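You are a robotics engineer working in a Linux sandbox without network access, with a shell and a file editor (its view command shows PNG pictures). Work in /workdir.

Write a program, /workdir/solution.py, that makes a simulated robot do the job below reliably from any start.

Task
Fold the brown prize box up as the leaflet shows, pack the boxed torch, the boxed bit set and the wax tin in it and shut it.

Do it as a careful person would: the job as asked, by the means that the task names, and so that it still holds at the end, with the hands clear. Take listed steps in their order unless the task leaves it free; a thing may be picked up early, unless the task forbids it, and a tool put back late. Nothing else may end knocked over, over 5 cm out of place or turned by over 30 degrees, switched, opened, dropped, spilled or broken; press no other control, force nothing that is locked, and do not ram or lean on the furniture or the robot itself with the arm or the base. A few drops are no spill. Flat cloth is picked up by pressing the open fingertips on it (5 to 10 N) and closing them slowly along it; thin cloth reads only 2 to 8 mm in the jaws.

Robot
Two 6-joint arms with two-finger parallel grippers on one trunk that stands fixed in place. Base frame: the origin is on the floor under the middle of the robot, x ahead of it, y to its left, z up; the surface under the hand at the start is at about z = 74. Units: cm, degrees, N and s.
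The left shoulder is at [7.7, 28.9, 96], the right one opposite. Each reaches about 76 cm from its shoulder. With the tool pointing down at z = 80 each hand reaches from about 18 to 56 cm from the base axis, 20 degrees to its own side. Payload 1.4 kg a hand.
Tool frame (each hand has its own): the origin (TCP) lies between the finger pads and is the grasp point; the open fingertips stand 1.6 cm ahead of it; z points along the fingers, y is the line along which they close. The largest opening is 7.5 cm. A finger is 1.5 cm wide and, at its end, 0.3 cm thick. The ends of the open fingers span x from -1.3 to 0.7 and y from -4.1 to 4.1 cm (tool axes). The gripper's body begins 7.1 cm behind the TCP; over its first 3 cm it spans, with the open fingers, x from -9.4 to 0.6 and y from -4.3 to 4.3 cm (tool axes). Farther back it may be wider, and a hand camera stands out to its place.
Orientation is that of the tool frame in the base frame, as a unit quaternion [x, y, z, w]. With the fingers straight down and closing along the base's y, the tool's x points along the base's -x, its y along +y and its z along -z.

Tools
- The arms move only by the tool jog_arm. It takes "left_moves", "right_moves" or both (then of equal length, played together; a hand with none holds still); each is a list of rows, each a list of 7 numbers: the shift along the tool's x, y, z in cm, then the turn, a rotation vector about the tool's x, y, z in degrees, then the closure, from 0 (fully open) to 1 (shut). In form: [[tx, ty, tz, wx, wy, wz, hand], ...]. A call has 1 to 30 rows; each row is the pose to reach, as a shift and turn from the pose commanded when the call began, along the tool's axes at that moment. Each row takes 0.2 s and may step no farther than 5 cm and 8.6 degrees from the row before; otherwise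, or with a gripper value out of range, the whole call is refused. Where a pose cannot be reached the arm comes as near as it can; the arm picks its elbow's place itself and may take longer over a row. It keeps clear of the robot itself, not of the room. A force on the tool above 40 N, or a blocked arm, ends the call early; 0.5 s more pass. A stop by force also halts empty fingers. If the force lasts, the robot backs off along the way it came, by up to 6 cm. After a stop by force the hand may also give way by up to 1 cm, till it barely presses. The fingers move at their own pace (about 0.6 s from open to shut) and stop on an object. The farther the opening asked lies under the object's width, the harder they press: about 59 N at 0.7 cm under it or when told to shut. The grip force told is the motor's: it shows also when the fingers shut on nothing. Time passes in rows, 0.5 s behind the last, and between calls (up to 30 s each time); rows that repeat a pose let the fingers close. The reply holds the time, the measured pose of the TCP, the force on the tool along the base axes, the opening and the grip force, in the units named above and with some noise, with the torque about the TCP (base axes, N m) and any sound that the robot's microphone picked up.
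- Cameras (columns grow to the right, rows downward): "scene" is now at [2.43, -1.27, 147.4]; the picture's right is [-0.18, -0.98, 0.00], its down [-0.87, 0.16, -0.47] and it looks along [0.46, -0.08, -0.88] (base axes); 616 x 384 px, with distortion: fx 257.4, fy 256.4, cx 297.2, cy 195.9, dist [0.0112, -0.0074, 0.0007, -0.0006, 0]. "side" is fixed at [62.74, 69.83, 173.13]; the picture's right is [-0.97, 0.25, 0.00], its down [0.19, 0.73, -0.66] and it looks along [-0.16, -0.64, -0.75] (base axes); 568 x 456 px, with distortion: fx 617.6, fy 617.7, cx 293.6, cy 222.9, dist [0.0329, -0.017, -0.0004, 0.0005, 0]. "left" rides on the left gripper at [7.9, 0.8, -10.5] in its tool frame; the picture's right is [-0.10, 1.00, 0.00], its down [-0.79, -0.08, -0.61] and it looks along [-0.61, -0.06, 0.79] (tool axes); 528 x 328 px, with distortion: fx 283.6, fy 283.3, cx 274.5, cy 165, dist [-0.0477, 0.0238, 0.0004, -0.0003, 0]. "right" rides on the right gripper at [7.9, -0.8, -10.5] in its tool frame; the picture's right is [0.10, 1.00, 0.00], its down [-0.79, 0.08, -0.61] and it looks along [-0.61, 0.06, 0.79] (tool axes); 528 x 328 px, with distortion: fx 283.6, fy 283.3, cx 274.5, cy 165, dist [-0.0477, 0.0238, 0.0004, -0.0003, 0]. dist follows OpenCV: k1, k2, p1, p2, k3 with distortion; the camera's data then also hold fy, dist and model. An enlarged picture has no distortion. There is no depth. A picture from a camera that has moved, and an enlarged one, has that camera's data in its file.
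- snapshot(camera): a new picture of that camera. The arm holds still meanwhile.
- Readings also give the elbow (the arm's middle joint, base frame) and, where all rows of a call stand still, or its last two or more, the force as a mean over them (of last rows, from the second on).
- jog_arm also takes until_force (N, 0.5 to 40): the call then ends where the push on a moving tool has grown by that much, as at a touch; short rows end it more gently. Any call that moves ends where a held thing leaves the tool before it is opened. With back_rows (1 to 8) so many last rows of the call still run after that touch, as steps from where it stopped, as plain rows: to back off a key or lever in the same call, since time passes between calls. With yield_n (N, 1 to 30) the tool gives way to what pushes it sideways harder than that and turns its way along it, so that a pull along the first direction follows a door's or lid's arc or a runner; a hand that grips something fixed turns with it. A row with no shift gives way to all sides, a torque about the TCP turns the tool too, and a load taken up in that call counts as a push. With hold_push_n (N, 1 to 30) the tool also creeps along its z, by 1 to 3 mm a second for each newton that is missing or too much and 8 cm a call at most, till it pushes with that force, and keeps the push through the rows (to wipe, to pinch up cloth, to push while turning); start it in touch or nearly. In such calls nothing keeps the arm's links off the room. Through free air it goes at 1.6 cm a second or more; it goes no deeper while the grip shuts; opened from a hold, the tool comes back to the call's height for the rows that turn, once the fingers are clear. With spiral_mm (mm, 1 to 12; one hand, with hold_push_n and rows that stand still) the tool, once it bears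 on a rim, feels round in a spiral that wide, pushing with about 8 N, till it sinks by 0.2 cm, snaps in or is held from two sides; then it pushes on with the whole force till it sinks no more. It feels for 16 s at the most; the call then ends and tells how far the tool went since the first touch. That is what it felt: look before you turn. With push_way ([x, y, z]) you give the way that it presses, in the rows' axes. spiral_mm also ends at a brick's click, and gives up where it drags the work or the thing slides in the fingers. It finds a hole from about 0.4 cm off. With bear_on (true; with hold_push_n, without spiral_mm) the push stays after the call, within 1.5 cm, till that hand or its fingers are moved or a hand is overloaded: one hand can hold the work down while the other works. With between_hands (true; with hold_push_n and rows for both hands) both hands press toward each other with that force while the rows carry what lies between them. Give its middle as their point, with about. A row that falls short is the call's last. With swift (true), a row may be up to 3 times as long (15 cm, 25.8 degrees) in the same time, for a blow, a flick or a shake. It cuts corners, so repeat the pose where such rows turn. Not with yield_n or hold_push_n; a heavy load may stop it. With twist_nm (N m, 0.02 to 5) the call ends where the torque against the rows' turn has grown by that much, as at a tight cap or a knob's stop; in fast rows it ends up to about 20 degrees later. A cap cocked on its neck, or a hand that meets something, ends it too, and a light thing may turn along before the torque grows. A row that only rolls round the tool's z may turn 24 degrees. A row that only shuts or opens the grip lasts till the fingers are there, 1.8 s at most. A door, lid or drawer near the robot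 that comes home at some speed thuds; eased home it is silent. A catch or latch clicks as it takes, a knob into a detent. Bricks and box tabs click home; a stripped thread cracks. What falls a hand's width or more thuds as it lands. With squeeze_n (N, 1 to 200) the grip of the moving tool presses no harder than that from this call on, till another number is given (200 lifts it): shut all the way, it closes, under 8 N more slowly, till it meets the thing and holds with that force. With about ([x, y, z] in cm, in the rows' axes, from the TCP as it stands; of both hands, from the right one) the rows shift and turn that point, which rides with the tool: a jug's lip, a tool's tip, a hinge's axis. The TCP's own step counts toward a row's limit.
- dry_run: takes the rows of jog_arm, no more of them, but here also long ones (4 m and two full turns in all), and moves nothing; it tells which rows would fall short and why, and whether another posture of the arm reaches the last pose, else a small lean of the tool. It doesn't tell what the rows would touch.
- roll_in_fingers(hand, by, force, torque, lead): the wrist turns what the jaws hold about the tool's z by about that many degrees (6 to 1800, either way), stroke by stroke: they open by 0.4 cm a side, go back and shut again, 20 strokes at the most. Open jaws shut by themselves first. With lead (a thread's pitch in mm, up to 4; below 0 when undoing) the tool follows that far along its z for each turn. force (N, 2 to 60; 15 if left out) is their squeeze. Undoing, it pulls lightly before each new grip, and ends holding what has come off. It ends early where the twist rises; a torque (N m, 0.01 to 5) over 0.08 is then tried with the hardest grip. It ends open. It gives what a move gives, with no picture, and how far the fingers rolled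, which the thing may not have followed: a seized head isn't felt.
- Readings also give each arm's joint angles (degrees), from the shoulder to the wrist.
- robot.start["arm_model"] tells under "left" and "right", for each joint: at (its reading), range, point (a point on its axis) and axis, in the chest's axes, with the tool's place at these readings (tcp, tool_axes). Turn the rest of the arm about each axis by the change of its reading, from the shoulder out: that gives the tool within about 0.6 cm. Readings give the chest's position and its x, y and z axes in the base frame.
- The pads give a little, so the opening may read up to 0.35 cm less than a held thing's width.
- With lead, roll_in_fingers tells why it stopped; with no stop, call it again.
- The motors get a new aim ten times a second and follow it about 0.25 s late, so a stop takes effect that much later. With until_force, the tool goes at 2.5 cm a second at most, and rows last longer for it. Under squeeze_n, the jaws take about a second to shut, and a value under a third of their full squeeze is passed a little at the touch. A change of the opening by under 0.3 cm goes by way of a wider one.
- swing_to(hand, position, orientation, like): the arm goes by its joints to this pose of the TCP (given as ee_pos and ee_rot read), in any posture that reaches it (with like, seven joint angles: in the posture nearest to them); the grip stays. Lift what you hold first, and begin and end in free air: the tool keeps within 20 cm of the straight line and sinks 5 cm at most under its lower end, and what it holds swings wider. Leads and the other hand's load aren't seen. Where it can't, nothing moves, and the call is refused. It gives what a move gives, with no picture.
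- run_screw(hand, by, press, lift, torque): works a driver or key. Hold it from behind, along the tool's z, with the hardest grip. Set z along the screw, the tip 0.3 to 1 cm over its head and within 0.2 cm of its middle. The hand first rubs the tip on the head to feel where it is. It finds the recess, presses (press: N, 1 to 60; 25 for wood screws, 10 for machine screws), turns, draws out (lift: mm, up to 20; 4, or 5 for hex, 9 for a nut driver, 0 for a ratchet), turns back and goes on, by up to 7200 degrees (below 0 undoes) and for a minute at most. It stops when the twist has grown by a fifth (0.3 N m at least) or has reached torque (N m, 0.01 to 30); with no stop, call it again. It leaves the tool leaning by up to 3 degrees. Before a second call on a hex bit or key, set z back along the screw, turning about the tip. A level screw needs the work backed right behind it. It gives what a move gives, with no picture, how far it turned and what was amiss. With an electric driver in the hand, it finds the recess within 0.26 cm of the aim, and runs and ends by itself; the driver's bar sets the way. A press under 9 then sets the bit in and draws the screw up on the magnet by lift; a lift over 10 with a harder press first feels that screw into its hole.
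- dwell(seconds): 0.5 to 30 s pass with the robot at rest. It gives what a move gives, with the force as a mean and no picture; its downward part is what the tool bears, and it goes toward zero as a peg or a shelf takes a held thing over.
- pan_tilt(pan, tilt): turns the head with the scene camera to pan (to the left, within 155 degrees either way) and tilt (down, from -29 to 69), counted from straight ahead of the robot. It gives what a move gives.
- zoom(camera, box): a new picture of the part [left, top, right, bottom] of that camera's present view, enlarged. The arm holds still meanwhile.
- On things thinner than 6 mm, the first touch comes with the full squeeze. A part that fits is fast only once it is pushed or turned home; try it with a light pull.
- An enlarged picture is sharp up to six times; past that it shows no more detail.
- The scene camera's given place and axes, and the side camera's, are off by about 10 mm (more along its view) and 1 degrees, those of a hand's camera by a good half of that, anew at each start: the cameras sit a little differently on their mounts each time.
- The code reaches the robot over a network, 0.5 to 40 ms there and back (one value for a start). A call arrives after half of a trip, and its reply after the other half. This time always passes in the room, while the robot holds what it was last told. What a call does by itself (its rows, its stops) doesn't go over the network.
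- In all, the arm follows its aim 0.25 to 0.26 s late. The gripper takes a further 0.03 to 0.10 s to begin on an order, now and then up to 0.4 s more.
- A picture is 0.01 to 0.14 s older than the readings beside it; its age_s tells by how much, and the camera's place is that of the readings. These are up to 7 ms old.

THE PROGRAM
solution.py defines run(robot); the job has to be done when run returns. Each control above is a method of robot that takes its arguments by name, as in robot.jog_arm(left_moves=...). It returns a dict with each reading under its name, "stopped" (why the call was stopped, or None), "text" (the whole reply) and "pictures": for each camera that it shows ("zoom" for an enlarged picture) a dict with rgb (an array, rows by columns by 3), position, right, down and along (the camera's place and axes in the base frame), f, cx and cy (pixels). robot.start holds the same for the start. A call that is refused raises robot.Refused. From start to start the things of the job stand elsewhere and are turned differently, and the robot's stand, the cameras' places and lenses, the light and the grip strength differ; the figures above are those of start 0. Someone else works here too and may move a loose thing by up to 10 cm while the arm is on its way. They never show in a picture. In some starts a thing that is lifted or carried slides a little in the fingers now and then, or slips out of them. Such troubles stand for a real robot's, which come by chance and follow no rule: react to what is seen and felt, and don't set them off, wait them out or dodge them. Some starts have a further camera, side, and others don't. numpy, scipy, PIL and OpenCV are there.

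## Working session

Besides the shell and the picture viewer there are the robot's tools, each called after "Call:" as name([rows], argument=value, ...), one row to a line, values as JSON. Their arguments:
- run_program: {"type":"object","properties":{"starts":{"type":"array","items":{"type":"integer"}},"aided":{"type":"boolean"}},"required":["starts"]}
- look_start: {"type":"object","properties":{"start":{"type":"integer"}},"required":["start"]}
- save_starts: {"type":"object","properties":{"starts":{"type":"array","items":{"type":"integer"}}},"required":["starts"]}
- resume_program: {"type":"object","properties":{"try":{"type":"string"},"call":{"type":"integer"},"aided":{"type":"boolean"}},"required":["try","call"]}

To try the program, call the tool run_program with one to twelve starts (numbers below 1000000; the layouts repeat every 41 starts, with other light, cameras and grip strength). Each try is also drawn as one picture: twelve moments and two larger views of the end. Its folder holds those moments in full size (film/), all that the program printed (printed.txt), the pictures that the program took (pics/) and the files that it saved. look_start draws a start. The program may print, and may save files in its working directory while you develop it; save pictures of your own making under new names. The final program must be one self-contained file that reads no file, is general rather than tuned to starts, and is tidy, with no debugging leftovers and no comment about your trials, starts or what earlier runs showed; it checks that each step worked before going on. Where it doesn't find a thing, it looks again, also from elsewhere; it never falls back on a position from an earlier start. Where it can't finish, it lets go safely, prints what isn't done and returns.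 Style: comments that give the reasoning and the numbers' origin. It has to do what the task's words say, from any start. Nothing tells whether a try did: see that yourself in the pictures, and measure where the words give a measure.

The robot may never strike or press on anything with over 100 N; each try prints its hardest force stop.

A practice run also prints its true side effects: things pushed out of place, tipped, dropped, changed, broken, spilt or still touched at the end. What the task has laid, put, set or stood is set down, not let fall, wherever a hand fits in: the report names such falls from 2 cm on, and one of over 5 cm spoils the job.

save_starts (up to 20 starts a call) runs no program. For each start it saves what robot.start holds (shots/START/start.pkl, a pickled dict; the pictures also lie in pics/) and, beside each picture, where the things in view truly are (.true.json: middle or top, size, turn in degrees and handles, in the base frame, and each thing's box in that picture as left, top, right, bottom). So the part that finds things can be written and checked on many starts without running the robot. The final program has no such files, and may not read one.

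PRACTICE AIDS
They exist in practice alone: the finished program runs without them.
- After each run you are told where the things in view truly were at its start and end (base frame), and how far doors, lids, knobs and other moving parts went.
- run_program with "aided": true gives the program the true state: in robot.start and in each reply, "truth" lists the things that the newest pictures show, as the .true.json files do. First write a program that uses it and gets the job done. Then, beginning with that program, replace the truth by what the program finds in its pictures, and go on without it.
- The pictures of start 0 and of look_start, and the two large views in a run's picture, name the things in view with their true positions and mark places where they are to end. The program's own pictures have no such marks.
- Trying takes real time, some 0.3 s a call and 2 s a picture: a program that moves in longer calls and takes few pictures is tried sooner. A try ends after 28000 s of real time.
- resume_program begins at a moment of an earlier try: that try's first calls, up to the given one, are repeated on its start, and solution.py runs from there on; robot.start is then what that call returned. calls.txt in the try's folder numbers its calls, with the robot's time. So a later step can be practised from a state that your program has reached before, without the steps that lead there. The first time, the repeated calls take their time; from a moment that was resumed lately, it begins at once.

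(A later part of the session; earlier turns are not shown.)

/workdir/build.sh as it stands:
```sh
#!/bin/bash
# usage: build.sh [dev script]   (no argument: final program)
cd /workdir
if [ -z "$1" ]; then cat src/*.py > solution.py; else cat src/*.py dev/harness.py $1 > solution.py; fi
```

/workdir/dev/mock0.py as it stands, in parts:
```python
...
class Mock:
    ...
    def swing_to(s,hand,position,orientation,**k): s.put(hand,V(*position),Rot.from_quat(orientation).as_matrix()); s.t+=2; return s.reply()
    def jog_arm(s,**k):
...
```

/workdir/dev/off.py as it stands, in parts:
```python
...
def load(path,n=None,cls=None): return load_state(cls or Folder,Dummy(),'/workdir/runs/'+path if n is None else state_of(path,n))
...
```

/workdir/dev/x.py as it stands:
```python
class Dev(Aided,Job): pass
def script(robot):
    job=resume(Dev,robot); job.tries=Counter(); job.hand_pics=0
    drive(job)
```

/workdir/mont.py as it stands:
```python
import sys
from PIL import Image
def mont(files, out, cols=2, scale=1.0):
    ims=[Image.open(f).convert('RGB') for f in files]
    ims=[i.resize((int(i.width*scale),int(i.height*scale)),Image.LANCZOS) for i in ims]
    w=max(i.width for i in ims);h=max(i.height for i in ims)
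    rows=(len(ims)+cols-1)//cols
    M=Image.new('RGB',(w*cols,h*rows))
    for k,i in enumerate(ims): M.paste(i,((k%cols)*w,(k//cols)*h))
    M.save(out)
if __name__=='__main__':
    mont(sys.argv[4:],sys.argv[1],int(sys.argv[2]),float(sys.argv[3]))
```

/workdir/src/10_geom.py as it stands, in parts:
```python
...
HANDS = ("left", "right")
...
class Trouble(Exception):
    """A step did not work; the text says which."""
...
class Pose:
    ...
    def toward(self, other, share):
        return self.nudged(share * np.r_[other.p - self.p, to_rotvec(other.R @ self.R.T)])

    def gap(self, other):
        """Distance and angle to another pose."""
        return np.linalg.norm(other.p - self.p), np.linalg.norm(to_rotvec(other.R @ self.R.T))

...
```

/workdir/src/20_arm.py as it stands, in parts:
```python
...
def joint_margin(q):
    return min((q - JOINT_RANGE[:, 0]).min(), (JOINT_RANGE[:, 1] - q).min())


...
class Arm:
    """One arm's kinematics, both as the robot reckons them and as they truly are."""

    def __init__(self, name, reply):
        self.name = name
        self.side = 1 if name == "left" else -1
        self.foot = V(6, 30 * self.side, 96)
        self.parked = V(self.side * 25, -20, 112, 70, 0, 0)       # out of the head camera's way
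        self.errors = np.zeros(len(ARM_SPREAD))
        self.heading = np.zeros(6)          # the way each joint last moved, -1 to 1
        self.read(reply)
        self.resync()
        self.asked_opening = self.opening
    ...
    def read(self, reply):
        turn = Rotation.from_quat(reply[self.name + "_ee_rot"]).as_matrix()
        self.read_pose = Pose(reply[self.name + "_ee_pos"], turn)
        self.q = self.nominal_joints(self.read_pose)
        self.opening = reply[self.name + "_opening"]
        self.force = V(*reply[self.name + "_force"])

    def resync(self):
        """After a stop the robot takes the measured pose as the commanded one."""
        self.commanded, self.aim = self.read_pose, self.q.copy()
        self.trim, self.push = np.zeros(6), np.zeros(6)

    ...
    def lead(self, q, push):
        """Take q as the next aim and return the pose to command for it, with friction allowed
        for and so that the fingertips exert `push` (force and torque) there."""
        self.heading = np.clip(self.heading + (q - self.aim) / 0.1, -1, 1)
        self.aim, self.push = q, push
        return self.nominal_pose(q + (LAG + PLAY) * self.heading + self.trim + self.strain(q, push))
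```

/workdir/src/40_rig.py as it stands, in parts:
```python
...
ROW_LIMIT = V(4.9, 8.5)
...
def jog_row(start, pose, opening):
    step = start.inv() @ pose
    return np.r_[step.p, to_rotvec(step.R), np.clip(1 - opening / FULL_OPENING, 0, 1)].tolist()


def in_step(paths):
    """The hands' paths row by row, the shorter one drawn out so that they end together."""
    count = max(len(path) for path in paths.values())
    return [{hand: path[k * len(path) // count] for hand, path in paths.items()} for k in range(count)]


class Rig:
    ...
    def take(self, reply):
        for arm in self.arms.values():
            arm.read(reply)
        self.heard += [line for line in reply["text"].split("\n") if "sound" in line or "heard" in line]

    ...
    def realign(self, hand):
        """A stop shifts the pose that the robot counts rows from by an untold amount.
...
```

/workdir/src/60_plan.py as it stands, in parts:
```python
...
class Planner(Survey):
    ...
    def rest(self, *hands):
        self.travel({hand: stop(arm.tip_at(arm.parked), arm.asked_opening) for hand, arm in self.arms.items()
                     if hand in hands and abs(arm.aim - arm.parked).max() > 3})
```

```bash
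cd /workdir; cat src/40_rig.py src/90_job.py; cat dev/harness.py
```

```text
# ------------------------------------------------------------------ moving

# Balls (x, y, z, radius) about the fingertips that cover a hand, measured on pictures:
# first both fingers, then camera, stalk, motor, plug and the plate that carries the fingers.
FINGER = [(0, -0.4, 0.4), (0, -1.5, 0.55), (-1.3, -1.5, 0.55), (0, -3, 0.6), (-1.4, -3, 0.6), (-2.8, -3, 0.6),
          (-0.3, -5, 0.9), (-2.5, -5, 0.8), (-4.8, -5, 0.7), (-0.6, -7.3, 1.3), (-4, -7.3, 1.2), (-8.3, -7.4, 1.2)]
FINGER_BALLS = 2 * len(FINGER)
HAND_BALLS = np.array(
    [(x, side * (radius - 0.25), z, radius) for side in (-1, 1) for x, z, radius in FINGER]
    + [(7.9, 0, -12.4, 2.1), (4.5, 0, -13, 1.0), (1.5, 0, -13.5, 1.0), (-4.4, 0, -12.5, 3.2), (-4.4, 0, -16, 3.2),
       (-8.3, 0, -12.3, 2.2)] + [(x, y, -9.5, 1.7) for x in (-0.6, -4.4, -8.2) for y in (-3.1, 0, 3.1)])
ARM_GAP = 2.0       # the robot, reckoning without the calibration, refuses to bring its arms nearer
ROW_LIMIT = V(4.9, 8.5)


def arm_balls(arm, q, opening):
    """Balls that cover hand, wrist and forearm."""
    joints, axis, tcp = arm.links(q + arm.errors[:6])
    hand = HAND_BALLS[:, :3].copy()
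    hand[:FINGER_BALLS, 1] += np.sign(hand[:FINGER_BALLS, 1]) * opening / 2
    centres = [(tcp @ TIP) @ hand, [joints[3], joints[3] + 4.5 * axis, joints[3] + 7 * axis],
               np.linspace(joints[2], joints[1], 7)]
    return np.c_[arm.stand(arm.errors) @ np.vstack(centres), np.r_[HAND_BALLS[:, 3], 3.4, 3.4, 4.8, [3.8] * 7]]


def stop(pose, opening=None, force=(0, 0, 0), at=None):
    """A place on a path: fingertip pose, opening, and the force to exert at the point `at`."""
    arm = np.zeros(3) if at is None else at - pose.p
    return pose, opening, np.r_[force, np.cross(arm, force)]


def jog_row(start, pose, opening):
    step = start.inv() @ pose
    return np.r_[step.p, to_rotvec(step.R), np.clip(1 - opening / FULL_OPENING, 0, 1)].tolist()


def in_step(paths):
    """The hands' paths row by row, the shorter one drawn out so that they end together."""
    count = max(len(path) for path in paths.values())
    return [{hand: path[k * len(path) // count] for hand, path in paths.items()} for k in range(count)]


class Rig:
    """The robot, moved and seen in true coordinates."""

    def __init__(self, robot):
        self.robot = robot
        self.arms = {hand: Arm(hand, robot.start) for hand in HANDS}
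        self.lenses = {name: View(picture, camera_pose(picture)) for name, picture in robot.start["pictures"].items()}
        self.head_fix = Pose()          # from the head camera's given pose to its true one
        self.heard = []

    def take(self, reply):
        for arm in self.arms.values():
            arm.read(reply)
        self.heard += [line for line in reply["text"].split("\n") if "sound" in line or "heard" in line]

    def play(self, paths, **options):
        """Run joint paths {hand: [(joints, opening, push), ...]} together, a row each. Returns why
        the robot stopped or fell short, or None."""
        if min(joint_margin(q) for path in paths.values() for q, *_ in path) < 1.0:
            raise Trouble("a pose is out of reach")
        rows = [{hand: (self.arms[hand].commanded, None) for hand in paths}]
        for aims in in_step(paths):
            last = rows[-1]
            row = {hand: (self.arms[hand].lead(q, push), opening) for hand, (q, opening, push) in aims.items()}
            parts = int(np.max([last[hand][0].gap(row[hand][0]) / ROW_LIMIT for hand in paths])) + 1
            rows += [{hand: (last[hand][0].toward(pose, share), opening) for hand, (pose, opening) in row.items()}
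                     for share in np.arange(1, parts + 1) / parts]
        for first in range(1, len(rows), 30):
            moves = {}
            for hand in paths:
                arm = self.arms[hand]
                part = [row[hand] for row in rows[first:first + 30]]
                moves[hand + "_moves"] = [jog_row(arm.commanded, *aim) for aim in part]
                arm.commanded, arm.asked_opening = part[-1]
            reply = self.robot.jog_arm(**moves, **options)
            self.take(reply)
            why = reply["stopped"] or ("out of reach" if "out of reach" in reply["text"] else None)
            if why:
                for hand in paths:
                    self.arms[hand].resync()
                return why
        return None

    def dry_run(self, rows):
        """The hands that the robot would not let follow these rows of {hand: joints}."""
        moves = {}
        for hand in rows[0]:
            arm = self.arms[hand]
            moves[hand + "_moves"] = [jog_row(arm.commanded, arm.nominal_pose(row[hand]), 4) for row in rows]
        text = self.robot.dry_run(**moves)["text"]
        return [hand for hand in HANDS if hand + " hand would fall short" in text]

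    def line(self, hand, stops, speed=10):
        """A joint path along straight lines through fingertip poses, at `speed` cm/s.
        Bare poses will do as stops."""
        arm = self.arms[hand]
        here, opening, push, path = arm.target, arm.asked_opening, arm.push, []
        for place in stops:
            there, wanted, load = stop(place) if isinstance(place, Pose) else place
            wanted = opening if wanted is None else wanted
            distance, angle = here.gap(there)
            distance = max(distance, abs(wanted - opening) / 2)
            rows = int(max(distance / min(0.2 * speed, 3), angle / min(6, 1.5 * speed),
                           abs(load - push)[:3].max() / 3.6)) + 1
            for share in np.arange(1, rows + 1) / rows:
                path.append((arm.joints_for(here.toward(there, share)), opening + share * (wanted - opening),
                             push + share * (load - push)))
            here, opening, push = there, wanted, load
        return path

    def through(self, hand, postures, opening):
        """A path through these joint angles on which all joints turn evenly, easing in and out."""
        arm, path = self.arms[hand], []
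        for start, end in zip([arm.aim] + postures, postures):
            poses = [arm.nominal_pose(q) for q in np.linspace(start, end, 5)]
            distance, angle = np.max([a.gap(b) for a, b in zip(poses, poses[1:])], 0) * 4
            rows = int(max(distance / 4.2, angle / 7.2)) + 1
            for share in np.minimum((np.arange(rows + 1) + 0.4) / rows, 1):
                path.append((start + share * (end - start), opening, np.zeros(6)))
        return path

    def arc(self, hand, there, opening=None):
        arm = self.arms[hand]
        return self.through(hand, [arm.joints_for(there)], arm.asked_opening if opening is None else opening)

    def run(self, paths, **options):
        why = self.play(paths, **options)
        if why:
            raise Trouble("a move was stopped (%s)" % why)

    def go(self, hand, *stops, speed=10, **options):
        self.run({hand: self.line(hand, stops, speed)}, **options)

    def realign(self, hand):
        """A stop shifts the pose that the robot counts rows from by an untold amount.
        A move to a pose given outright makes it known again."""
        arm = self.arms[hand]
        with suppress(self.robot.Refused):
            self.take(self.robot.swing_to(hand=hand, position=arm.commanded.p.tolist(),
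                                          orientation=Rotation.from_matrix(arm.commanded.R).as_quat().tolist()))
            arm.trim = np.zeros(6)

    def wait(self, seconds):
        self.take(self.robot.dwell(seconds=seconds))

    def settle(self, *hands, tolerance=0.1):
        """Trim the command until the hands, in free air, are where they should be."""
        for _ in range(3):
            off = [self.arms[hand] for hand in hands
                   if self.arms[hand].tip.gap(self.arms[hand].target)[0] > tolerance]
            if not off:
                return
            for arm in off:
                miss = arm.aim - arm.link_angles
                overshot = (miss * arm.heading < 0) & (abs(miss) > 0.12)
                arm.heading = np.where(overshot, np.sign(miss), arm.heading)
                arm.trim = np.clip(arm.trim + np.where(overshot, 0, miss), -1, 1)
            self.play({arm.name: [(arm.aim, arm.asked_opening, arm.push)] for arm in off})

    def hand_view(self, hand):
        arm = self.arms[hand]
        picture = self.robot.snapshot(camera=hand)["pictures"][hand]
        return View(picture, arm.true_camera(arm.link_angles, arm.errors))

    def head_view(self, points=None, margin=3):
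        """The head camera's whole picture, or the part with these points and a margin, enlarged."""
        if points is None:
            picture = self.robot.snapshot(camera="scene")["pictures"]["scene"]
            self.lenses["scene"] = View(picture, camera_pose(picture))
        else:
            lens = self.lenses["scene"]
            pose, size = self.head_fix @ lens.pose, V(*lens.rgb.shape[1::-1])
            uv = lens.project(points, pose)
            extent = np.ptp(uv, axis=0) + 2 * margin * lens.focal / (pose.inv() @ points)[:, 2].mean()
            half = size / 2 * np.clip((extent / size).max(), 1 / 6, 1)
            centre = np.clip((uv.min(0) + uv.max(0)) / 2, half, size - half)
            picture = self.robot.zoom(camera="scene", box=np.r_[centre - half, centre + half].tolist())["pictures"]["zoom"]
        return View(picture, self.head_fix @ camera_pose(picture))


# ------------------------------------------------------------------ the job

class Job(Packer):
    def let_go(self):
        """From wherever a stroke broke off: stop pressing, free the fingers and lift them clear."""
        for hand, arm in sorted(self.arms.items(), key=lambda pair: -pair[1].push[2]):      # the pinning hand last
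            if arm.tip.p[2] < TABLE + 20:
                arm.aim, arm.asked_opening = in_range(arm.q), min(arm.opening + 1.5, FULL_OPENING)
                self.play({hand: [(arm.aim, arm.asked_opening, share * arm.push) for share in (0.7, 0.4, 0.1, 0, 0)]})
                path = self.line(hand, [arm.tip.shifted(V(0, 0, 7))], 6)
                self.play({hand: [(in_range(q), *rest) for q, *rest in path]})
        for hand in HANDS:
            self.realign(hand)

    def flap_step(self, name, most):
        if self.card.angles[name] < 7:
            return "lift the " + name, lambda _: self.lift_stroke(name)
        if self.card.angles[name] < 42:
            return "scoop the " + name, lambda _: self.scoop_stroke(name, 90 if "side" in name else 175)
        return "bend the " + name, lambda tries: self.bend_stroke(name, min(most + 8 * tries, 178))

    def next_step(self):
        """The first thing on the leaflet that is still to do: its name and how to do it."""
        angles = self.card.angles

        def short(name, enough):
            return angles[name] < enough - 4 * self.tries["bend the " + name]

        if angles["wall top"] + angles["inner wall"] < 160:
            for name in ("near side", "far side"):
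                if short(name, 70) and angles[name.replace("side", "front ear")] < 25:
                    return self.flap_step(name, 142)
            for name in ("near front ear", "far front ear"):
                if short(name, 64):
                    return "bend the " + name, lambda tries: self.ear_stroke(name, 135 + 10 * tries)
            if angles["wall top"] + angles["inner wall"] < 25:
                return "crease the inner wall", lambda _: self.crease_stroke()
            if angles["front wall"] < 36:
                return "raise the front wall", lambda _: self.raise_stroke()
            return "roll the front wall", lambda _: self.front_stroke()
        for name in ("near back ear", "far back ear"):
            if short(name, 64):
                return "bend the " + name, lambda tries: self.ear_stroke(name, 135 + 10 * tries)
        if angles["back wall"] < 12:
            for name, most in (("near wing", 165), ("far wing", 165), ("lid flap", 172)):
                if short(name, 88):
                    return self.flap_step(name, most)
            return "lift the lid", lambda _: self.lid_lift()
        if angles["back wall"] < 38:
            return "raise the back wall", lambda _: self.back_stroke()
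        for item in self.items:
            if not self.is_packed(item):
                return "pack the " + item.name, lambda _: self.pack_stroke(item)
        if angles["back wall"] + angles["lid"] < 174:
            spots = np.array([self.card.pose.inv() @ (item.pose @ V(0, 0, item.size[2] / 2)) for item in self.items])
            return "shut the lid", lambda _: self.shut_stroke(spots)
        return None

# ================================================================== development harness
import pickle, glob, os, traceback, time as _time
np.set_printoptions(precision=2, suppress=True, linewidth=170)
class Spy:
    def __init__(s, robot):
        s._r=robot; s.start=robot.start; s.Refused=robot.Refused; s.n=0; s.t=robot.start.get('time',0); s.truth={}; s.fresh=[]; s.note(robot.start)
    def note(s,r):
        s.t=r.get('time',s.t); s.last=r
        if r.get('truth'):
            s.fresh=r['truth']
            if not hasattr(s,'rich') or sum(t['name'].endswith(('side','front wall','back wall')) for t in s.fresh)>1: s.rich=s.fresh
            for t in r['truth']: s.truth[t['name']]=t
    def __getattr__(s,name):
        f=getattr(s._r,name)
        def call(**k):
            r=f(**k); s.n+=1; s.note(r)
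            if name in('jog_arm','dwell','swing_to'):
                for l in r['text'].split('\n'):
                    if not l.startswith(('time','left_','right_','chest','head pan','left joints allow','right joints allow','stops so far')): print(f'  >>[{s.n}]',l[:150])
            return r
        return call
def short(n): return ''.join(w[0] for w in n[16:].split()).upper()
def angles(spy):
    return ' '.join(f"{short(t['name'])}={t['now']:.0f}" for t in sorted(spy.fresh,key=lambda t:t['name']) if 'now' in t and abs(t['now'])>0.5 and t['name'].startswith('brown'))+' '+' '.join(f"box{t['centre']} {t['yaw']} {t['tilt']}" for t in spy.fresh if t['name']=='brown prize box')
def enc(o):
    if isinstance(o,View): return ('__obj__','View',enc({k:(v if k!='rgb' else v.shape) for k,v in vars(o).items() if k in('rgb','pose','focal','centre','dist','cast')}))
    if type(o).__module__==Pose.__module__ and hasattr(o,'__dict__'): return ('__obj__',type(o).__name__,enc(vars(o)))
    if isinstance(o,dict): return {k:enc(v) for k,v in o.items()}
    if isinstance(o,list): return [enc(v) for v in o]
    if type(o) is tuple: return tuple(enc(v) for v in o)
    if isinstance(o,np.ndarray): return o.copy()
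    return o
def dec(o):
    if type(o) is tuple and len(o)==3 and isinstance(o[0],str) and o[0]=='__obj__':
        x=object.__new__(globals()[o[1]]); x.__dict__.update(dec(o[2]))
        if o[1]=='View' and type(x.rgb) is tuple: x.rgb=np.zeros(x.rgb,np.uint8)
        return x
    if isinstance(o,dict): return {k:dec(v) for k,v in o.items()}
    if isinstance(o,list): return [dec(v) for v in o]
    if type(o) is tuple: return tuple(dec(v) for v in o)
    return o
STATES={}
def keep(job):
    r=job.robot; STATES[r.n]=dict(n=r.n,t=r.t,truth=dict(r.truth),key=[*job.arms['left'].read_pose.p,*job.arms['right'].read_pose.p],state=enc({k:v for k,v in vars(job).items() if k not in('robot','shots')}))
def mark(job,name):
    keep(job); print(f'== {name}: call {job.robot.n} t {job.robot.t}')
def load_state(cls,robot,d):
    if isinstance(d,str): d=pickle.load(open(d,'rb'))
    job=object.__new__(cls); job.__dict__.update(dec(d['state'])); job.robot=robot; robot.n=d['n']; robot.truth={**d['truth'],**robot.truth}
    if 'mock' in vars(robot._r):
        for h,a in job.arms.items(): robot._r.put(h,a.commanded.p,a.commanded.R)
    return job
def state_of(run,n):
    return pickle.load(open(glob.glob(f'/workdir/runs/{run:03d}_*/states.pkl')[0],'rb'))[n]
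def resume(cls,robot):
    """find the logged state that matches robot.start"""
    if 'mock' in vars(robot._r): return load_state(cls,robot,state_of(*robot._r.at))
    key=V(*robot.start['left_ee_pos'],*robot.start['right_ee_pos'])
    for f in sorted(glob.glob('/workdir/runs/*/index.pkl'))[::-1]:
        hits=[n for n,t,k in pickle.load(open(f,'rb')) if abs(t-robot.start['time'])<0.06 and abs(key-k).max()<0.15]
        if hits:
            print('resumed',f.split('/')[-2],hits[-1]); return load_state(cls,robot,pickle.load(open(f.replace('index','states'),'rb'))[hits[-1]])
    raise Exception('no state')
def run(robot):
    robot=Spy(robot); t0=_time.time()
    try: script(robot)
    finally:
        pickle.dump(STATES,open('states.pkl','wb')); pickle.dump([(n,d['t'],d['key']) for n,d in STATES.items()],open('index.pkl','wb'))
        print(f'end call {robot.n} t {robot.t} cpu {_time.process_time():.0f}')
def peek(job,tag,at=(0,0,2),w=40,cam='side'):
    if cam in HANDS: job.hand_view(cam)
    elif cam in job.lenses:
        L=job.lenses[cam]; P=job.card.pose@V(*at); c=L.project(P); size=V(*L.rgb.shape[1::-1]); h=size/size[0]*w/2*L.focal[0]/(L.pose.inv()@P)[2]
        c=np.clip(c,h,size-h); im=job.robot.zoom(camera=cam,box=[float(v) for v in (*(c-h),*(c+h))])["pictures"]["zoom"]["rgb"]; cv2.imwrite(f"peek_{job.robot.n:04d}.png",cv2.putText(im[...,::-1].copy(),str(job.robot.n),(4,22),0,0.8,(0,255,255),2))
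    B=job.card.pose.inv(); keep(job)
    print(f'[{job.robot.n}]',tag,*[f"{h[0]}{(B@a.tip).p.round(1)}e{(B.R@(a.tip.p-a.target.p)).round(1)}o{a.opening:.1f}F{(B.R@a.felt).round().astype(int)}" for h,a in job.arms.items() if abs(a.aim-a.parked).max()>3 and (a.push[2]>-15 or a.opening>0.3)],brief(true_card(job.robot.truth.values()),job.card))
def true_box(job):
    t=job.robot.truth['brown prize box']; return on_table(*t['centre'][:2],t['yaw']-180)
def now(job,n): return job.robot.truth['brown prize box '+n]['now']
TN=lambda n:'brown prize box '+n.replace('near','right').replace('far','left').replace('wing','lid wing')
def true_card(things,old=None):
    T={t['name']:t for t in things}; ang=dict(old.angles) if old else {}
    ang.update({n:T[TN(n)]['now'] for n in PANELS if TN(n) in T})
    c=Card(Pose(),ang); src=[];dst=[]
    for n,p in PANELS.items():
        k='brown prize box' if n=='floor' else TN(n)
        if k in T and (n in('floor','near side','far side','front wall','back wall') or TN(p.parent) in T and n in('lid','near front ear','far front ear','near back ear','far back ear')): src.append((c.frame[n]@((p.low+p.high)/2))[:2]); dst.append(T[k]['centre'][:2])
    src=np.array(src);dst=np.array(dst); a=src-src.mean(0);b=dst-dst.mean(0)
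    yaw=atan2((a[:,0]*b[:,1]-a[:,1]*b[:,0]).sum(),(a*b).sum()); p=dst.mean(0)-RZ(yaw)[:2,:2]@src.mean(0)
    return Card(on_table(*p,yaw),ang)
def brief(c,old=None): return f"({c.pose.p[0]:.1f},{c.pose.p[1]:.1f},{c.pose.yaw:.1f}) "+' '.join(f"{''.join(w[0] for w in n.split()) if 'wing' not in n else n[0]+'W'}={a:.0f}" for n,a in c.angles.items() if abs(a-(old.angles[n] if old else 0))>1.5)
VIEWS=[]
class Logged:
    def take(s,r):
        super().take(r); keep(s)
    @property
    def mock(s): return 'mock' in vars(s.robot._r)
    def log_view(s,v,cam):
        if not s.mock:
            keep(s); pickle.dump(dict(n=s.robot.n,cam=cam,rgb=v.rgb,focal=v.focal,centre=v.centre,dist=v.dist,p=v.pose.p,R=v.pose.R,fresh=s.robot.fresh),open(f'view_{s.robot.n:04d}.pkl','wb'))
        return v
    def head_view(s,*a,**k): return s.log_view(super().head_view(*a,**k),'scene')
    def hand_view(s,h): return s.log_view(super().hand_view(h),h)
    def peek(s,at=(0,0,3),w=36,cam='side'):
        if not s.mock: peek(s,'',at,w,cam)
    def note(s,tag,hand,*names):
        a=s.arms[hand]; print(f"{tag}:"+','.join(f"{s.robot.truth[TN(n)]['now']:.0f}" if TN(n) in s.robot.truth else '' for n in dict.fromkeys(names))+(f"/{a.opening:.1f}" if a.push[2]<-15 else 'e%.1f,%.1f'%tuple((s.card.crease[names[0]].R.T@(a.tip.p-a.target.p))[::2])),end=' ')
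    def noted(s,best):
        B=s.card.pose.inv(); print('<%.2f'%best[0],*[f"{k.hand[0]}{(B@k.stops[1][0].p)[:2].round().astype(int)}z{(-10*B.R@k.stops[1][0].R[:,2])[:2].round().astype(int)}" for k in best[1:]],end='> ')
class Aided(Logged):
    def observe(s,*names):
        if s.mock:
            s.rest(*HANDS); s.card=s.card.bent({n:min(s.card.angles[n]+30,88) for n in names}); return
        for h,a in s.arms.items():
            if abs(a.aim-a.parked).max()>3 and getattr(s,'hand_pics',0): s.hand_view(h); break
        s.rest(*HANDS); s.head_view(s.card.corners); old=s.card
        c=Card(true_card(s.robot.rich,s.card).pose,true_card(s.robot.truth.values(),s.card).angles); s.card=Card(s.fix@c.pose,c.angles); true_items(s); print(f'[{s.robot.n} {s.robot.t:.0f}s]',brief(s.card,old)); keep(s)
def true_items(job):
    for it in job.items:
        t=job.robot.truth.get(it.name)
        if t: it.pose=job.fix@Pose(t['centre'],RZ(t['yaw']))
def upgrade(job):
    job.card=Card(job.box); job.backdrop=job.box@Pose((15.7,0,0)); job.fix=job.box@true_card(job.robot.truth.values()).pose.inv()
    job.items=[i.at(None) for i in ITEMS]; true_items(job)
    for a in job.arms.values(): a.push=np.zeros(6); a.parked=V(a.side*25,-20,112,70,0,0)
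FAKE={'roll the front wall':{n:90 for n in('front wall','wall top','inner wall','near side','far side','near front ear','far front ear')},'crease the inner wall':{'front wall':24,'inner wall':50},
 'lift the lid':{'back wall':22,'lid':1},'raise the back wall':{'back wall':52,'lid':8},'shut the lid':{'back wall':90,'lid':90}}
def drive(job,until=(),most={}):
    while True:
        step=job.next_step()
        if not step: print('DONE'); return
        what,do=step
        if what in until or job.tries[what]>=most.get(what.split()[0],{'lift':2,'bend':3,'scoop':2}.get(what.split()[0],1)): print('HALT',what); return
        print(what.replace(' the',''),end=' ')
        try: do(job.tries[what])
        except Trouble as e: print('TROUBLE',str(e)[:90]); job.peek(); job.let_go()
        job.tries[what]+=1
        if job.mock:
            n=what.split(' the ')[1]; job.card=job.card.bent(FAKE.get(what,{n:min(job.card.angles[n]+(10 if 'lift' in what else 45),78 if 'ear' in n or 'side' in n else 95)} if n in PANELS else {})); print()
        job.observe()

def tight(job):
    L=job.lenses['side']; uv=L.project(job.card.corners); size=V(*L.rgb.shape[1::-1])
    return [float(v) for v in (*np.clip(uv.min(0)-8,0,size),*np.clip(uv.max(0)+8,0,size))]
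```

```bash
cd /workdir; python - <<'E'
import re
p='src/40_rig.py'; s=open(p).read()
a=s.index('    def play(self'); b=s.index('    def dry_run')
s=s[:a]+'''    def in_small_steps(self, rows):
        steps = [{hand: (self.arms[hand].commanded, None) for hand in rows[0]}]
        for row in rows:
            last = steps[-1]
            parts = int(np.max([last[hand][0].gap(row[hand][0]) / ROW_LIMIT for hand in row])) + 1
            steps += [{hand: (last[hand][0].toward(pose, share), opening) for hand, (pose, opening) in row.items()}
                      for share in np.arange(1, parts + 1) / parts]
        return steps[1:]

    def play(self, paths, carrying=False, **options):
        """Run joint paths {hand: [(joints, opening, push), ...]} together, a row each. Returns why
        the robot stopped or fell short, or None."""
        if min(joint_margin(q) for path in paths.values() for q, *_ in path) < 1.0:
            raise Trouble("a pose is out of reach")
        rows = [{hand: (self.arms[hand].lead(q, push), opening) for hand, (q, opening, push) in aims.items()}
                for aims in in_step(paths)]
        while rows:
            rows, moves = self.in_small_steps(rows), {}
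            for hand in paths:
                arm = self.arms[hand]
                moves[hand + "_moves"] = [jog_row(arm.commanded, *row[hand]) for row in rows[:30]]
                arm.commanded, arm.asked_opening = rows[:30][-1][hand]
            reply = self.robot.jog_arm(**moves, **options)
            self.take(reply)
            why = reply["stopped"] or ("out of reach" if "out of reach" in reply["text"] else None)
            if not why:
                rows = rows[30:]
                continue
            for hand in paths:
                self.arms[hand].commanded, self.arms[hand].lost = self.arms[hand].read_pose, True
            if carrying or "left the tool" not in why:
                for hand in paths:
                    self.arms[hand].resync()
                return why
            rows = rows[int(re.search(r"\\d+", why + " 30")[0]) - 1:]         # card that only passed between the fingers
        return None

'''+s[b:]
s=s.replace('''        arm = self.arms[hand]
        with suppress(self.robot.Refused):
            self.take(self.robot.swing_to(hand=hand, position=arm.commanded.p.tolist(),
                                          orientation=Rotation.from_matrix(arm.commanded.R).as_quat().tolist()))
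            arm.trim = np.zeros(6)
''','''        arm = self.arms[hand]
        if arm.lost:
            with suppress(self.robot.Refused):
                self.take(self.robot.swing_to(hand=hand, position=arm.commanded.p.tolist(),
                                              orientation=Rotation.from_matrix(arm.commanded.R).as_quat().tolist()))
                arm.trim, arm.lost = np.zeros(6), False
''')
open(p,'w').write(s)
p='src/20_arm.py'; s=open(p).read()
s=s.replace('''    """One arm's kinematics, both as the robot reckons them and as they truly are."""
''','''    """One arm's kinematics, both as the robot reckons them and as they truly are."""

    lost = False            # a stop has left the commanded pose uncertain
''')
open(p,'w').write(s)
p='src/60_plan.py'; s=open(p).read()
s=s.replace('''                     if hand in hands and abs(arm.aim - arm.parked).max() > 3})''','''                     if hand in hands and abs(arm.aim - arm.parked).max() > 3})
        for hand in hands:
            self.realign(hand)''')
open(p,'w').write(s)
p='src/90_job.py'; s=open(p).read()
s=s.replace('''        for hand in HANDS:
            self.realign(hand)
''','')
open(p,'w').write(s)
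E
head -30 src/10_geom.py; grep -n "realign" src/*.py; cat src/80_pack.py; cat pk.sh
```

```text
from collections import Counter
from contextlib import suppress
from itertools import product

import cv2
import numpy as np
from scipy.optimize import least_squares
from scipy.spatial.distance import cdist
from scipy.spatial.transform import Rotation

TABLE = 74.0                    # height of the table top, from the robot's description
HANDS = ("left", "right")


def other(hand):
    return HANDS[hand == "left"]


class Trouble(Exception):
    """A step did not work; the text says which."""


# ------------------------------------------------------------------ geometry

def V(*numbers):
    return np.array(numbers, float)


def unit(v):
    return v / (np.linalg.norm(v, axis=-1, keepdims=True) + 1e-12)
src/40_rig.py:146:    def realign(self, hand):
src/60_plan.py:233:            self.realign(hand)


# ------------------------------------------------------------------ packing

# The part of the floor that the lid's wings and flap leave free, and a grid over it.
ZONE = V(-7.3, -6.7), V(7.3, 5.3)
ZONE_GRID = np.array([(x, y, 1.0) for x in np.linspace(-5.6, 5.6, 17) for y in np.linspace(-5, 3.6, 14)])
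CARRY = 5.8             # clears the walls, which are 4.4 cm high


def zone_gap(points):
    return np.minimum(points[..., :2] - ZONE[0], ZONE[1] - points[..., :2]).min(-1)


def item_grip(item, turn, tilt, rock):
    """The fingertips' pose in an item's frame: astride its middle, 0.6 cm above its underside."""
    R = RZ(turn) @ RX(rock) @ tool(0, tilt)
    x, y, _ = R @ V(0.4, 0, 0.8)          # from the middle of the pads' contact to the tips
    return lifted(Pose((x, y, 0.6 - item.size[2] / 2 + item.size[1] / 2 * abs(sin(rock))), R))


class Packer(Folder):
    def is_packed(self, item):
        rim = (self.card.pose.inv() @ item.pose) @ item.rim
        return zone_gap(rim).min() > -0.5

    def places_for(self, item):
        """Poses on the box's floor that leave room for the items still outside."""
        others = [thing for thing in self.items if thing is not item]
        inside = [thing.at(self.card.pose.inv() @ thing.pose) for thing in others if self.is_packed(thing)]
        waiting = [min(thing.radius, thing.size[0] / 2) + 0.2 for thing in others if not self.is_packed(thing)]
        free = np.min([zone_gap(ZONE_GRID)] + [thing.distance(ZONE_GRID) for thing in inside], 0)
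        places = []
        for spot, yaw in product(ZONE_GRID[free > item.size[1] / 2], range(0, 360, 15)):
            laid = item.at(Pose((*spot[:2], CARD + item.size[2] / 2), RZ(yaw)))
            if zone_gap(laid.pose @ item.rim).min() < 0 or any(
                    min(thing.distance(laid.pose @ item.rim).min(), laid.distance(thing.pose @ thing.rim).min()) < 0.9
                    for thing in inside):
                continue
            spots = [ZONE_GRID[np.minimum(free, laid.distance(ZONE_GRID) - 0.5) > radius] for radius in waiting]
            if all(map(len, spots)) and (len(spots) < 2 or cdist(*spots).max() > sum(waiting)):
                places.append(self.card.pose @ laid.pose)
        if not places:
            raise Trouble("there is no room in the box for the " + item.name)
        return places

    def carry_stroke(self, item, places):
        wide, picks = item.size[1] + 2.2, []
        for hand, turn, tilt, rock in product(HANDS, range(0, 360, 30 if item.round else 180),
                                              (0, -15, 15, -30, 30, 42), (0, -12, 12)):
            down = stop(item.pose @ item_grip(item, turn, tilt, rock), wide)
            picks.append(Stroke(hand, [up(down, CARRY), down], [self.card] * 2, abs(tilt) / 100 + abs(rock) / 40, (turn, tilt)))
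        for pick in allowed(picks, [item.name]):
            self.rate(pick)
        picks = sorted((pick for pick in picks if pick.joints), key=lambda pick: -pick.score)
        chance, strokes = np.random.default_rng(0), []
        for pick, _ in product(picks[:24], range(60)):
            place, rock = places[chance.integers(len(places))], chance.choice((0, 0, -10, 10))
            first = stop(item.pose @ item_grip(item, *pick.detail, 0), 0)
            last = stop(place @ item_grip(item, *pick.detail, rock), item.size[1] + 0.8)
            # The hand turns the way round that its roll joint allows.
            change = np.subtract(*(self.arms[pick.hand].joints_for(end[0]) for end in (last, first)))
            turn = change[0] - change[5] + wrap(place.yaw - item.pose.yaw - change[0] + change[5])
            way = [up(stop(Pose(first[0].p + share * (last[0].p - first[0].p), RZ(share * turn) @ first[0].R), item.size[1]),
                      CARRY) for share in (0.25, 0.5, 0.75)]
            strokes.append(Stroke(pick.hand, [*pick.stops, *way, up(last, CARRY), last], [self.card] * 7,
                                  pick.cost + abs(rock) / 40, (place, first)))
        return self.best_alone(allowed(strokes, [item.name, "floor"]))

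    def pack_stroke(self, item):
        stroke = self.carry_stroke(item, self.places_for(item))
        hand, arm = stroke.hand, self.arms[stroke.hand]
        above, down, *way, over, last = stroke.stops
        self.travel({hand: above})
        self.peek(cam=hand)
        self.go(hand, down, down, speed=8)
        self.go(hand, *[stop(down[0], 0)] * 4, squeeze_n=30)
        print('grip', arm.opening)
        self.go(hand, up(stroke.detail[1], CARRY), *[place[0] for place in way], over[0], speed=14)
        self.peek(cam=hand)
        self.go(hand, last[0].shifted(V(0, 0, -0.2)), speed=6)
        arm.asked_opening = arm.opening
        self.go(hand, last, last, last, over, squeeze_n=200)
        item.pose = stroke.detail[0]
#!/bin/bash
# pk.sh cols scale pattern last-N [skip]: montage of the last N side zooms of the newest run
cd /workdir; rm -f tmp/m.png; r=$(ls -d runs/* | tail -1); python mont.py tmp/m.png $1 $2 $(ls $r/peek_*.png | head -n -${4:-0} | tail -$3)
```

```bash
cd /workdir; sed -i '1i import re' src/10_geom.py; ./build.sh dev/x.py; python -c "import solution"; tail -12 runs/057_start16/calls.txt | cut -c1-120; sed -n 255,283p runs/057_start16/calls.txt | cut -c1-100
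```

```text
280 534.2 s jog_arm
281 535.7 s jog_arm
282 536.9 s jog_arm
283 536.9 s zoom
284 538.5 s jog_arm
285 540.2 s jog_arm
286 541.8 s jog_arm
287 544.3 s jog_arm
288 545.0 s swing_to
289 545.8 s swing_to
290 549.8 s jog_arm
291 549.8 s zoom
255 497.8 s jog_arm
256 502.3 s dwell
257 502.3 s zoom
258 505.5 s jog_arm
259 508.1 s jog_arm
260 512.0 s jog_arm
261 512.0 s zoom
262 512.8 s dry_run
263 512.8 s dry_run
264 512.9 s dry_run
265 513.3 s dry_run
266 516.5 s jog_arm
267 519.2 s jog_arm
268 520.3 s jog_arm
269 521.1 s jog_arm
270 521.8 s jog_arm
271 522.5 s jog_arm
272 526.4 s jog_arm
273 527.7 s jog_arm
274 529.1 s jog_arm
275 529.9 s jog_arm
276 530.6 s jog_arm
277 532.0 s jog_arm
278 532.8 s jog_arm
279 533.5 s jog_arm
280 534.2 s jog_arm
281 535.7 s jog_arm
282 536.9 s jog_arm
283 536.9 s zoom
```

Call:
resume_program(try="runs/045_start16", call=240, aided=true)

```text
start 16: the program ran to its end; ended at 571 s after 68 calls; force stops 0; side effects: none; picture: runs/058_start16/film.png
truly, at the start (base frame, cm): brown prize box middle [40.1, -11.9, 74.1], turned -177.0 degrees; boxed torch middle [54.6, 19.0, 75.3], turned -179.0 degrees; brown prize box inside top [40.1, -12.1, 74.3], turned -177.0 degrees; boxed bit set middle [30.2, 15.0, 75.0], turned -155.0 degrees; wax tin middle [40.4, 21.6, 75.0], turned 174.0 degrees; brown prize box right side middle [29.4, -12.4, 74.1], turned to 0.0 degrees (shut 90.0, open 0.0); brown prize box right front ear middle [29.0, -2.5, 74.1], turned to -0.0 degrees (shut 90.0, open 0.0); brown prize box right back ear middle [29.8, -22.0, 74.1], turned to 0.0 degrees (shut 90.0, open 0.0); brown prize box front wall middle [39.7, -2.2, 74.1], turned to -0.0 degrees (shut 90.0, open 0.0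); steel ball middle [37.3, 32.0, 75.9], turned -90.0 degrees; brown prize box wall top middle [39.5, 0.2, 74.1], turned to 0.0 degrees (shut 90.0, open 0.0); brown prize box inner wall middle [39.4, 2.5, 74.1], turned to 0.0 degrees (shut 90.0, open 0.0); steel ball middle [37.3, 36.0, 75.9], turned -90.0 degrees; brown prize box back wall middle [40.5, -21.6, 74.1], turned to -0.0 degrees (shut 90.0, open 0.0); teal cell middle [41.5, 33.8, 75.7], turned -90.0 degrees; thumb nut middle [30.2, 39.5, 74.6], turned -90.0 degrees
truly, at the end (base frame, cm): brown prize box middle [38.3, -5.2, 74.2], turned 168.0 degrees; boxed torch middle [54.6, 19.0, 75.3], turned -179.0 degrees; brown prize box inside top [38.3, -5.4, 74.3], turned 168.0 degrees; boxed bit set middle [30.2, 15.0, 75.0], turned -155.0 degrees; wax tin middle [40.4, 21.6, 75.0], turned 174.0 degrees; thumb nut middle [30.2, 39.5, 74.6], turned -90.0 degrees; thumb nut middle [30.2, 45.5, 74.6], turned -90.0 degrees; steel ball middle [37.3, 36.0, 75.9], turned -90.0 degrees; steel ball middle [37.3, 40.0, 75.9], turned -90.0 degrees; steel ball middle [37.3, 32.0, 75.9], turned -90.0 degrees; steel ball middle [37.3, 44.0, 75.9], turned -90.0 degrees; teal cell middle [41.5, 33.8, 75.7], turned -90.0 degrees; teal cell middle [41.5, 42.2, 75.7], turned -90.0 degrees; brown prize box lid flap middle [32.5, -32.3, 74.2], turned to 0.2 degrees (shut 90.0, open 0.0); control board middle [46.4, 38.0, 76.8], turned -90.0 degrees; parts rest middle [45.5, 38.0, 74.8], turned -90.0 degrees
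truly, parts that move: brown prize box right side turns from 90 (shut) to 0 (open) degrees: 0 at the start, 0 to 88 on the way, 78.4 at the end; brown prize box right front ear turns from 90 (shut) to 0 (open) degrees: -0 at the start, -0 to 95.3 on the way, 78.8 at the end; brown prize box right back ear turns from 90 (shut) to 0 (open) degrees: 0 at the start, -0.1 to 0 on the way, -0.1 at the end; brown prize box front wall turns from 90 (shut) to 0 (open) degrees: -0 at the start, -0 to 91.9 on the way, 52.5 at the end; brown prize box wall top turns from 90 (shut) to 0 (open) degrees: 0 at the start, 0 to 69.8 on the way, 37.6 at the end; brown prize box inner wall turns from 90 (shut) to 0 (open) degrees: 0 at the start, 0 to 121.5 on the way, 71.1 at the end; brown prize box back wall turns from 90 (shut) to 0 (open) degrees: -0 at the start, -0.4 to 0.8 on the way, 0 at the end; brown prize box right lid wing turns from 90 (shut) to 0 (open) degrees: 0.2 at the start, 0.2 to 0.3 on the way, 0.3 at the end
resumed 045_start16 240
crease inner wall <0.79 l[ 0 15]z[-3  4] r[ -3 -14]z[-3  0]> |:21,0e0.2,-0.1 :31,4,3e0.2,-0.3 :42,7,6e0.1,-0.4 :60,8,7e-0.2,-0.4 :69,8,7e0.1,-0.1 :74,6,5e0.5,0.1 :90,6,5e0.4,-0.1 :56,15,42e-0.2,-0.3 :30,12,75e0.4,-0.2 [257]  l[ 0.1 10.7  4.2]e[ 0.1 -0.3 -0.2]o0.2F[ 0  1 -3] (39.1,-11.9,-2.0) fw=30 wt=10 iw=77 ns=73
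[261 512s] (38.1,-12.2,-0.5) fw=44 iw=43 ns=73
roll front wall <0.68 l[-6  7]z[-3  0] r[7 7]z[ 1 -3]> <0.83 l[-6 13]z[0 6] r[-4 -4]z[-2 -5]> :90,4,60,91e-0.0,-0.1 0:90,4,71,92,73e-0.2,0.1 3:92,7,84,95,75/3.6 6:90,13,108,90,80/3.5 6:89,18,111,89,81/3.1 5:89,24,114,89,82/2.7 4:90,41,118,90,86e0.2,-0.2   >>[291] stopped in row 3 (left hand): the held thing left the tool; the commanded pose is now the measured one
[293]  l[-6.   7.3  2. ]e[ 0.3  0.  -0.3]o1.1F[-1  0 -4] r[7.2 7.  4.4]e[ 0.  -0.2 -0.1]o0.0F[  0   1 -10] (39.3,-11.7,-2.2) nfe=90 ffe=90
  >>[294] stopped in row 2 (left hand): the held thing left the tool; the commanded pose is now the measured one
[296]  l[-5.9  7.3  2. ]e[ 0.4  0.1 -0.3]o1.1F[-1  0 -4] (39.3,-11.7,-2.1) nfe=90 ffe=90
[298]  l[-5.9  7.3  2. ]e[ 0.4  0.1 -0.3]o1.1F[-1  0 -4] (39.3,-11.7,-2.0) wt=70 iw=106 nfe=90 ffe=90
[300]  l[-5.9  7.3  2. ]e[ 0.4  0.1 -0.3]o1.1F[-1  0 -4] (39.3,-11.7,-2.0) wt=70 iw=106 nfe=90 ffe=90
[302]  l[-5.9  7.4  2. ]e[ 0.4  0.1 -0.3]o0.9F[-1  0 -4] (39.3,-11.7,-2.0) wt=70 iw=111 nfe=90 ffe=90
[308 571s] (37.1,-5.5,-10.7) fw=52 wt=38 iw=71 ns=78 nfe=79 fs=79 ffe=78
HALT roll the front wall
end call 308 t 571.0 cpu 3
```

```bash
cd /workdir; ls runs/058_start16/peek*; python mont.py tmp/m.png 2 1.0 runs/058_start16/peek_0293.png runs/058_start16/peek_0302.png
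```

```text
runs/058_start16/peek_0257.png
runs/058_start16/peek_0293.png
runs/058_start16/peek_0296.png
runs/058_start16/peek_0298.png
runs/058_start16/peek_0300.png
runs/058_start16/peek_0302.png
```

View /workdir/tmp/m.png

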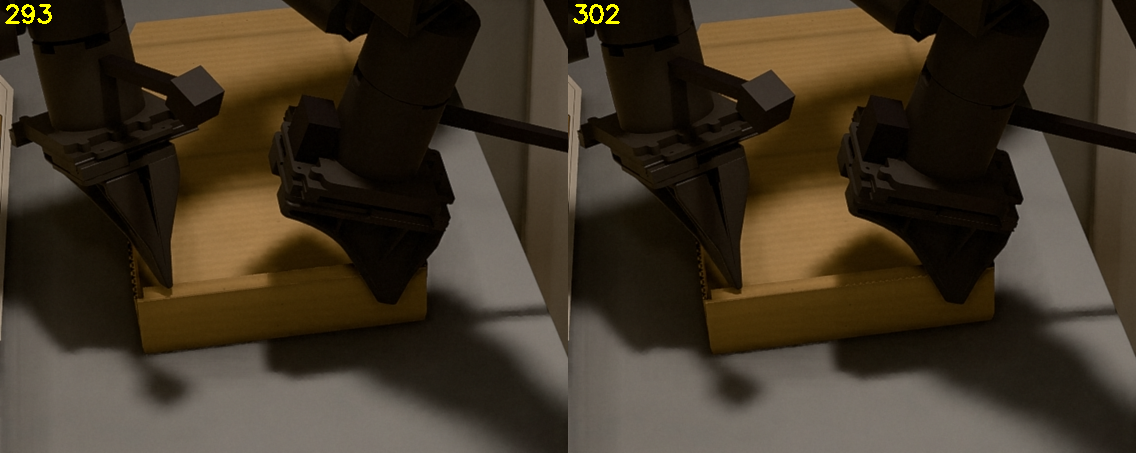

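```bash
cd /workdir; ls tmp | head -80 | tr '\n' ' '; ls runs/058_start16 | tr '\n' ' '; ls runs/001*/pics | head -40 | tr '\n' ' '; python - <<'E'
import pickle
S=pickle.load(open('/workdir/runs/058_start16/states.pkl','rb'))
for n in (293,296,298,300,302):
    T=S[n]['truth']
    print(n,[(k[16:],T[k].get('now'),T[k]['centre']) for k in T if k[16:] in('front wall','wall top','inner wall','right side','left side')])
for k in T:
    if k[16:] in('front wall','wall top','inner wall','right front ear',''): print(T[k]) if 'brown' in k else 0
E
```

```text
a.png a1.py a2.py a3.py a4.py a5.py a6.py a7.py a8.py all.py b.py c.py dry.pkl f1.txt f2.txt geo.py index.pkl k.py lay.py log.pkl m.png rect.png states.pkl t.py t1.py views.pkl calls.txt film film.png index.pkl peek_0257.png peek_0293.png peek_0296.png peek_0298.png peek_0300.png peek_0302.png pics printed.txt solution.py states.pkl view_0261.pkl view_0308.pkl 293 [('right side', 87.2, [30.5, -11.4, 76.2]), ('front wall', 90.5, [39.5, -4.1, 76.2]), ('wall top', 51.8, [39.5, -4.4, 78.5]), ('inner wall', 120.5, [39.5, -4.9, 76.7]), ('left side', 87.2, [48.0, -12.1, 76.2])]
296 [('right side', 87.2, [30.6, -11.4, 76.2]), ('front wall', 90.4, [39.6, -4.1, 76.2]), ('wall top', 53.0, [39.6, -4.4, 78.5]), ('inner wall', 120.0, [39.5, -4.9, 76.6]), ('left side', 87.2, [48.0, -12.0, 76.2])]
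298 [('right side', 88.0, [30.6, -11.5, 76.2]), ('front wall', 90.4, [39.6, -4.1, 76.2]), ('wall top', 69.7, [39.5, -4.5, 78.4]), ('inner wall', 106.1, [39.5, -4.9, 76.5]), ('left side', 88.0, [48.0, -12.0, 76.2])]
300 [('right side', 88.0, [30.6, -11.5, 76.2]), ('front wall', 90.4, [39.6, -4.1, 76.2]), ('wall top', 69.8, [39.5, -4.5, 78.4]), ('inner wall', 106.1, [39.5, -4.9, 76.5]), ('left side', 88.0, [48.0, -12.0, 76.2])]
302 [('right side', 88.0, [30.6, -11.5, 76.2]), ('front wall', 90.2, [39.6, -4.1, 76.2]), ('wall top', 69.5, [39.5, -4.4, 78.4]), ('inner wall', 110.6, [39.5, -4.7, 76.5]), ('left side', 88.0, [48.0, -12.0, 76.2])]
{'name': 'brown prize box', 'centre': [39.3, -11.8, 74.2], 'size': [17.3, 15.3, 0.3], 'yaw': 178.0, 'tilt': 0, 'foot_top_z': [74.0, 74.4]}
{'name': 'brown prize box right front ear', 'centre': [33.4, -4.2, 76.3], 'handles': [[35.4, -4.3, 75.9]], 'moves': 'turns', 'axis': [0.03, -0.01, -1.0], 'pivot': [30.8, -4.1, 76.3], 'now': 89.7, 'shut_open': [90.0, 0.0]}
{'name': 'brown prize box front wall', 'centre': [39.6, -4.1, 76.2], 'moves': 'turns', 'axis': [1.0, -0.03, 0.0], 'pivot': [39.6, -4.1, 74.1], 'now': 90.2, 'shut_open': [90.0, 0.0]}
{'name': 'brown prize box wall top', 'centre': [39.5, -4.4, 78.4], 'moves': 'turns', 'axis': [1.0, -0.03, 0.0], 'pivot': [39.6, -4.1, 78.2], 'now': 69.5, 'shut_open': [90.0, 0.0]}
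{'name': 'brown prize box inner wall', 'centre': [39.5, -4.7, 76.5], 'handles': [[39.5, -4.7, 75.3]], 'moves': 'turns', 'axis': [1.0, -0.03, 0.0], 'pivot': [39.5, -4.7, 78.5], 'now': 110.6, 'shut_open': [90.0, 0.0]}ls: cannot access 'runs/001*/pics': No such file or directory
```

```bash
cd /workdir; ls runs | head -12 | tr '\n' ' '; python - <<'E'
import cv2
im=cv2.imread('tmp/rect.png'); print(im.shape)
E
ls runs/000*/pics | tr '\n' ' '; ls pics start0 start0/pics| tr '\n' ' '
```

```text
002_start0 003_start0 004_start0 005_start16 005_start2 005_start5 006_start2 007_start2 008_start16 009_start16 009_start2 009_start7 (1188, 1872, 3)
pics:  start0: pics  start0/pics: 000_left.json 000_left.png 000_right.json 000_right.png 000_scene.json 000_scene.png 000_side.json 000_side.png ls: cannot access 'runs/000*/pics': No such file or directory
```

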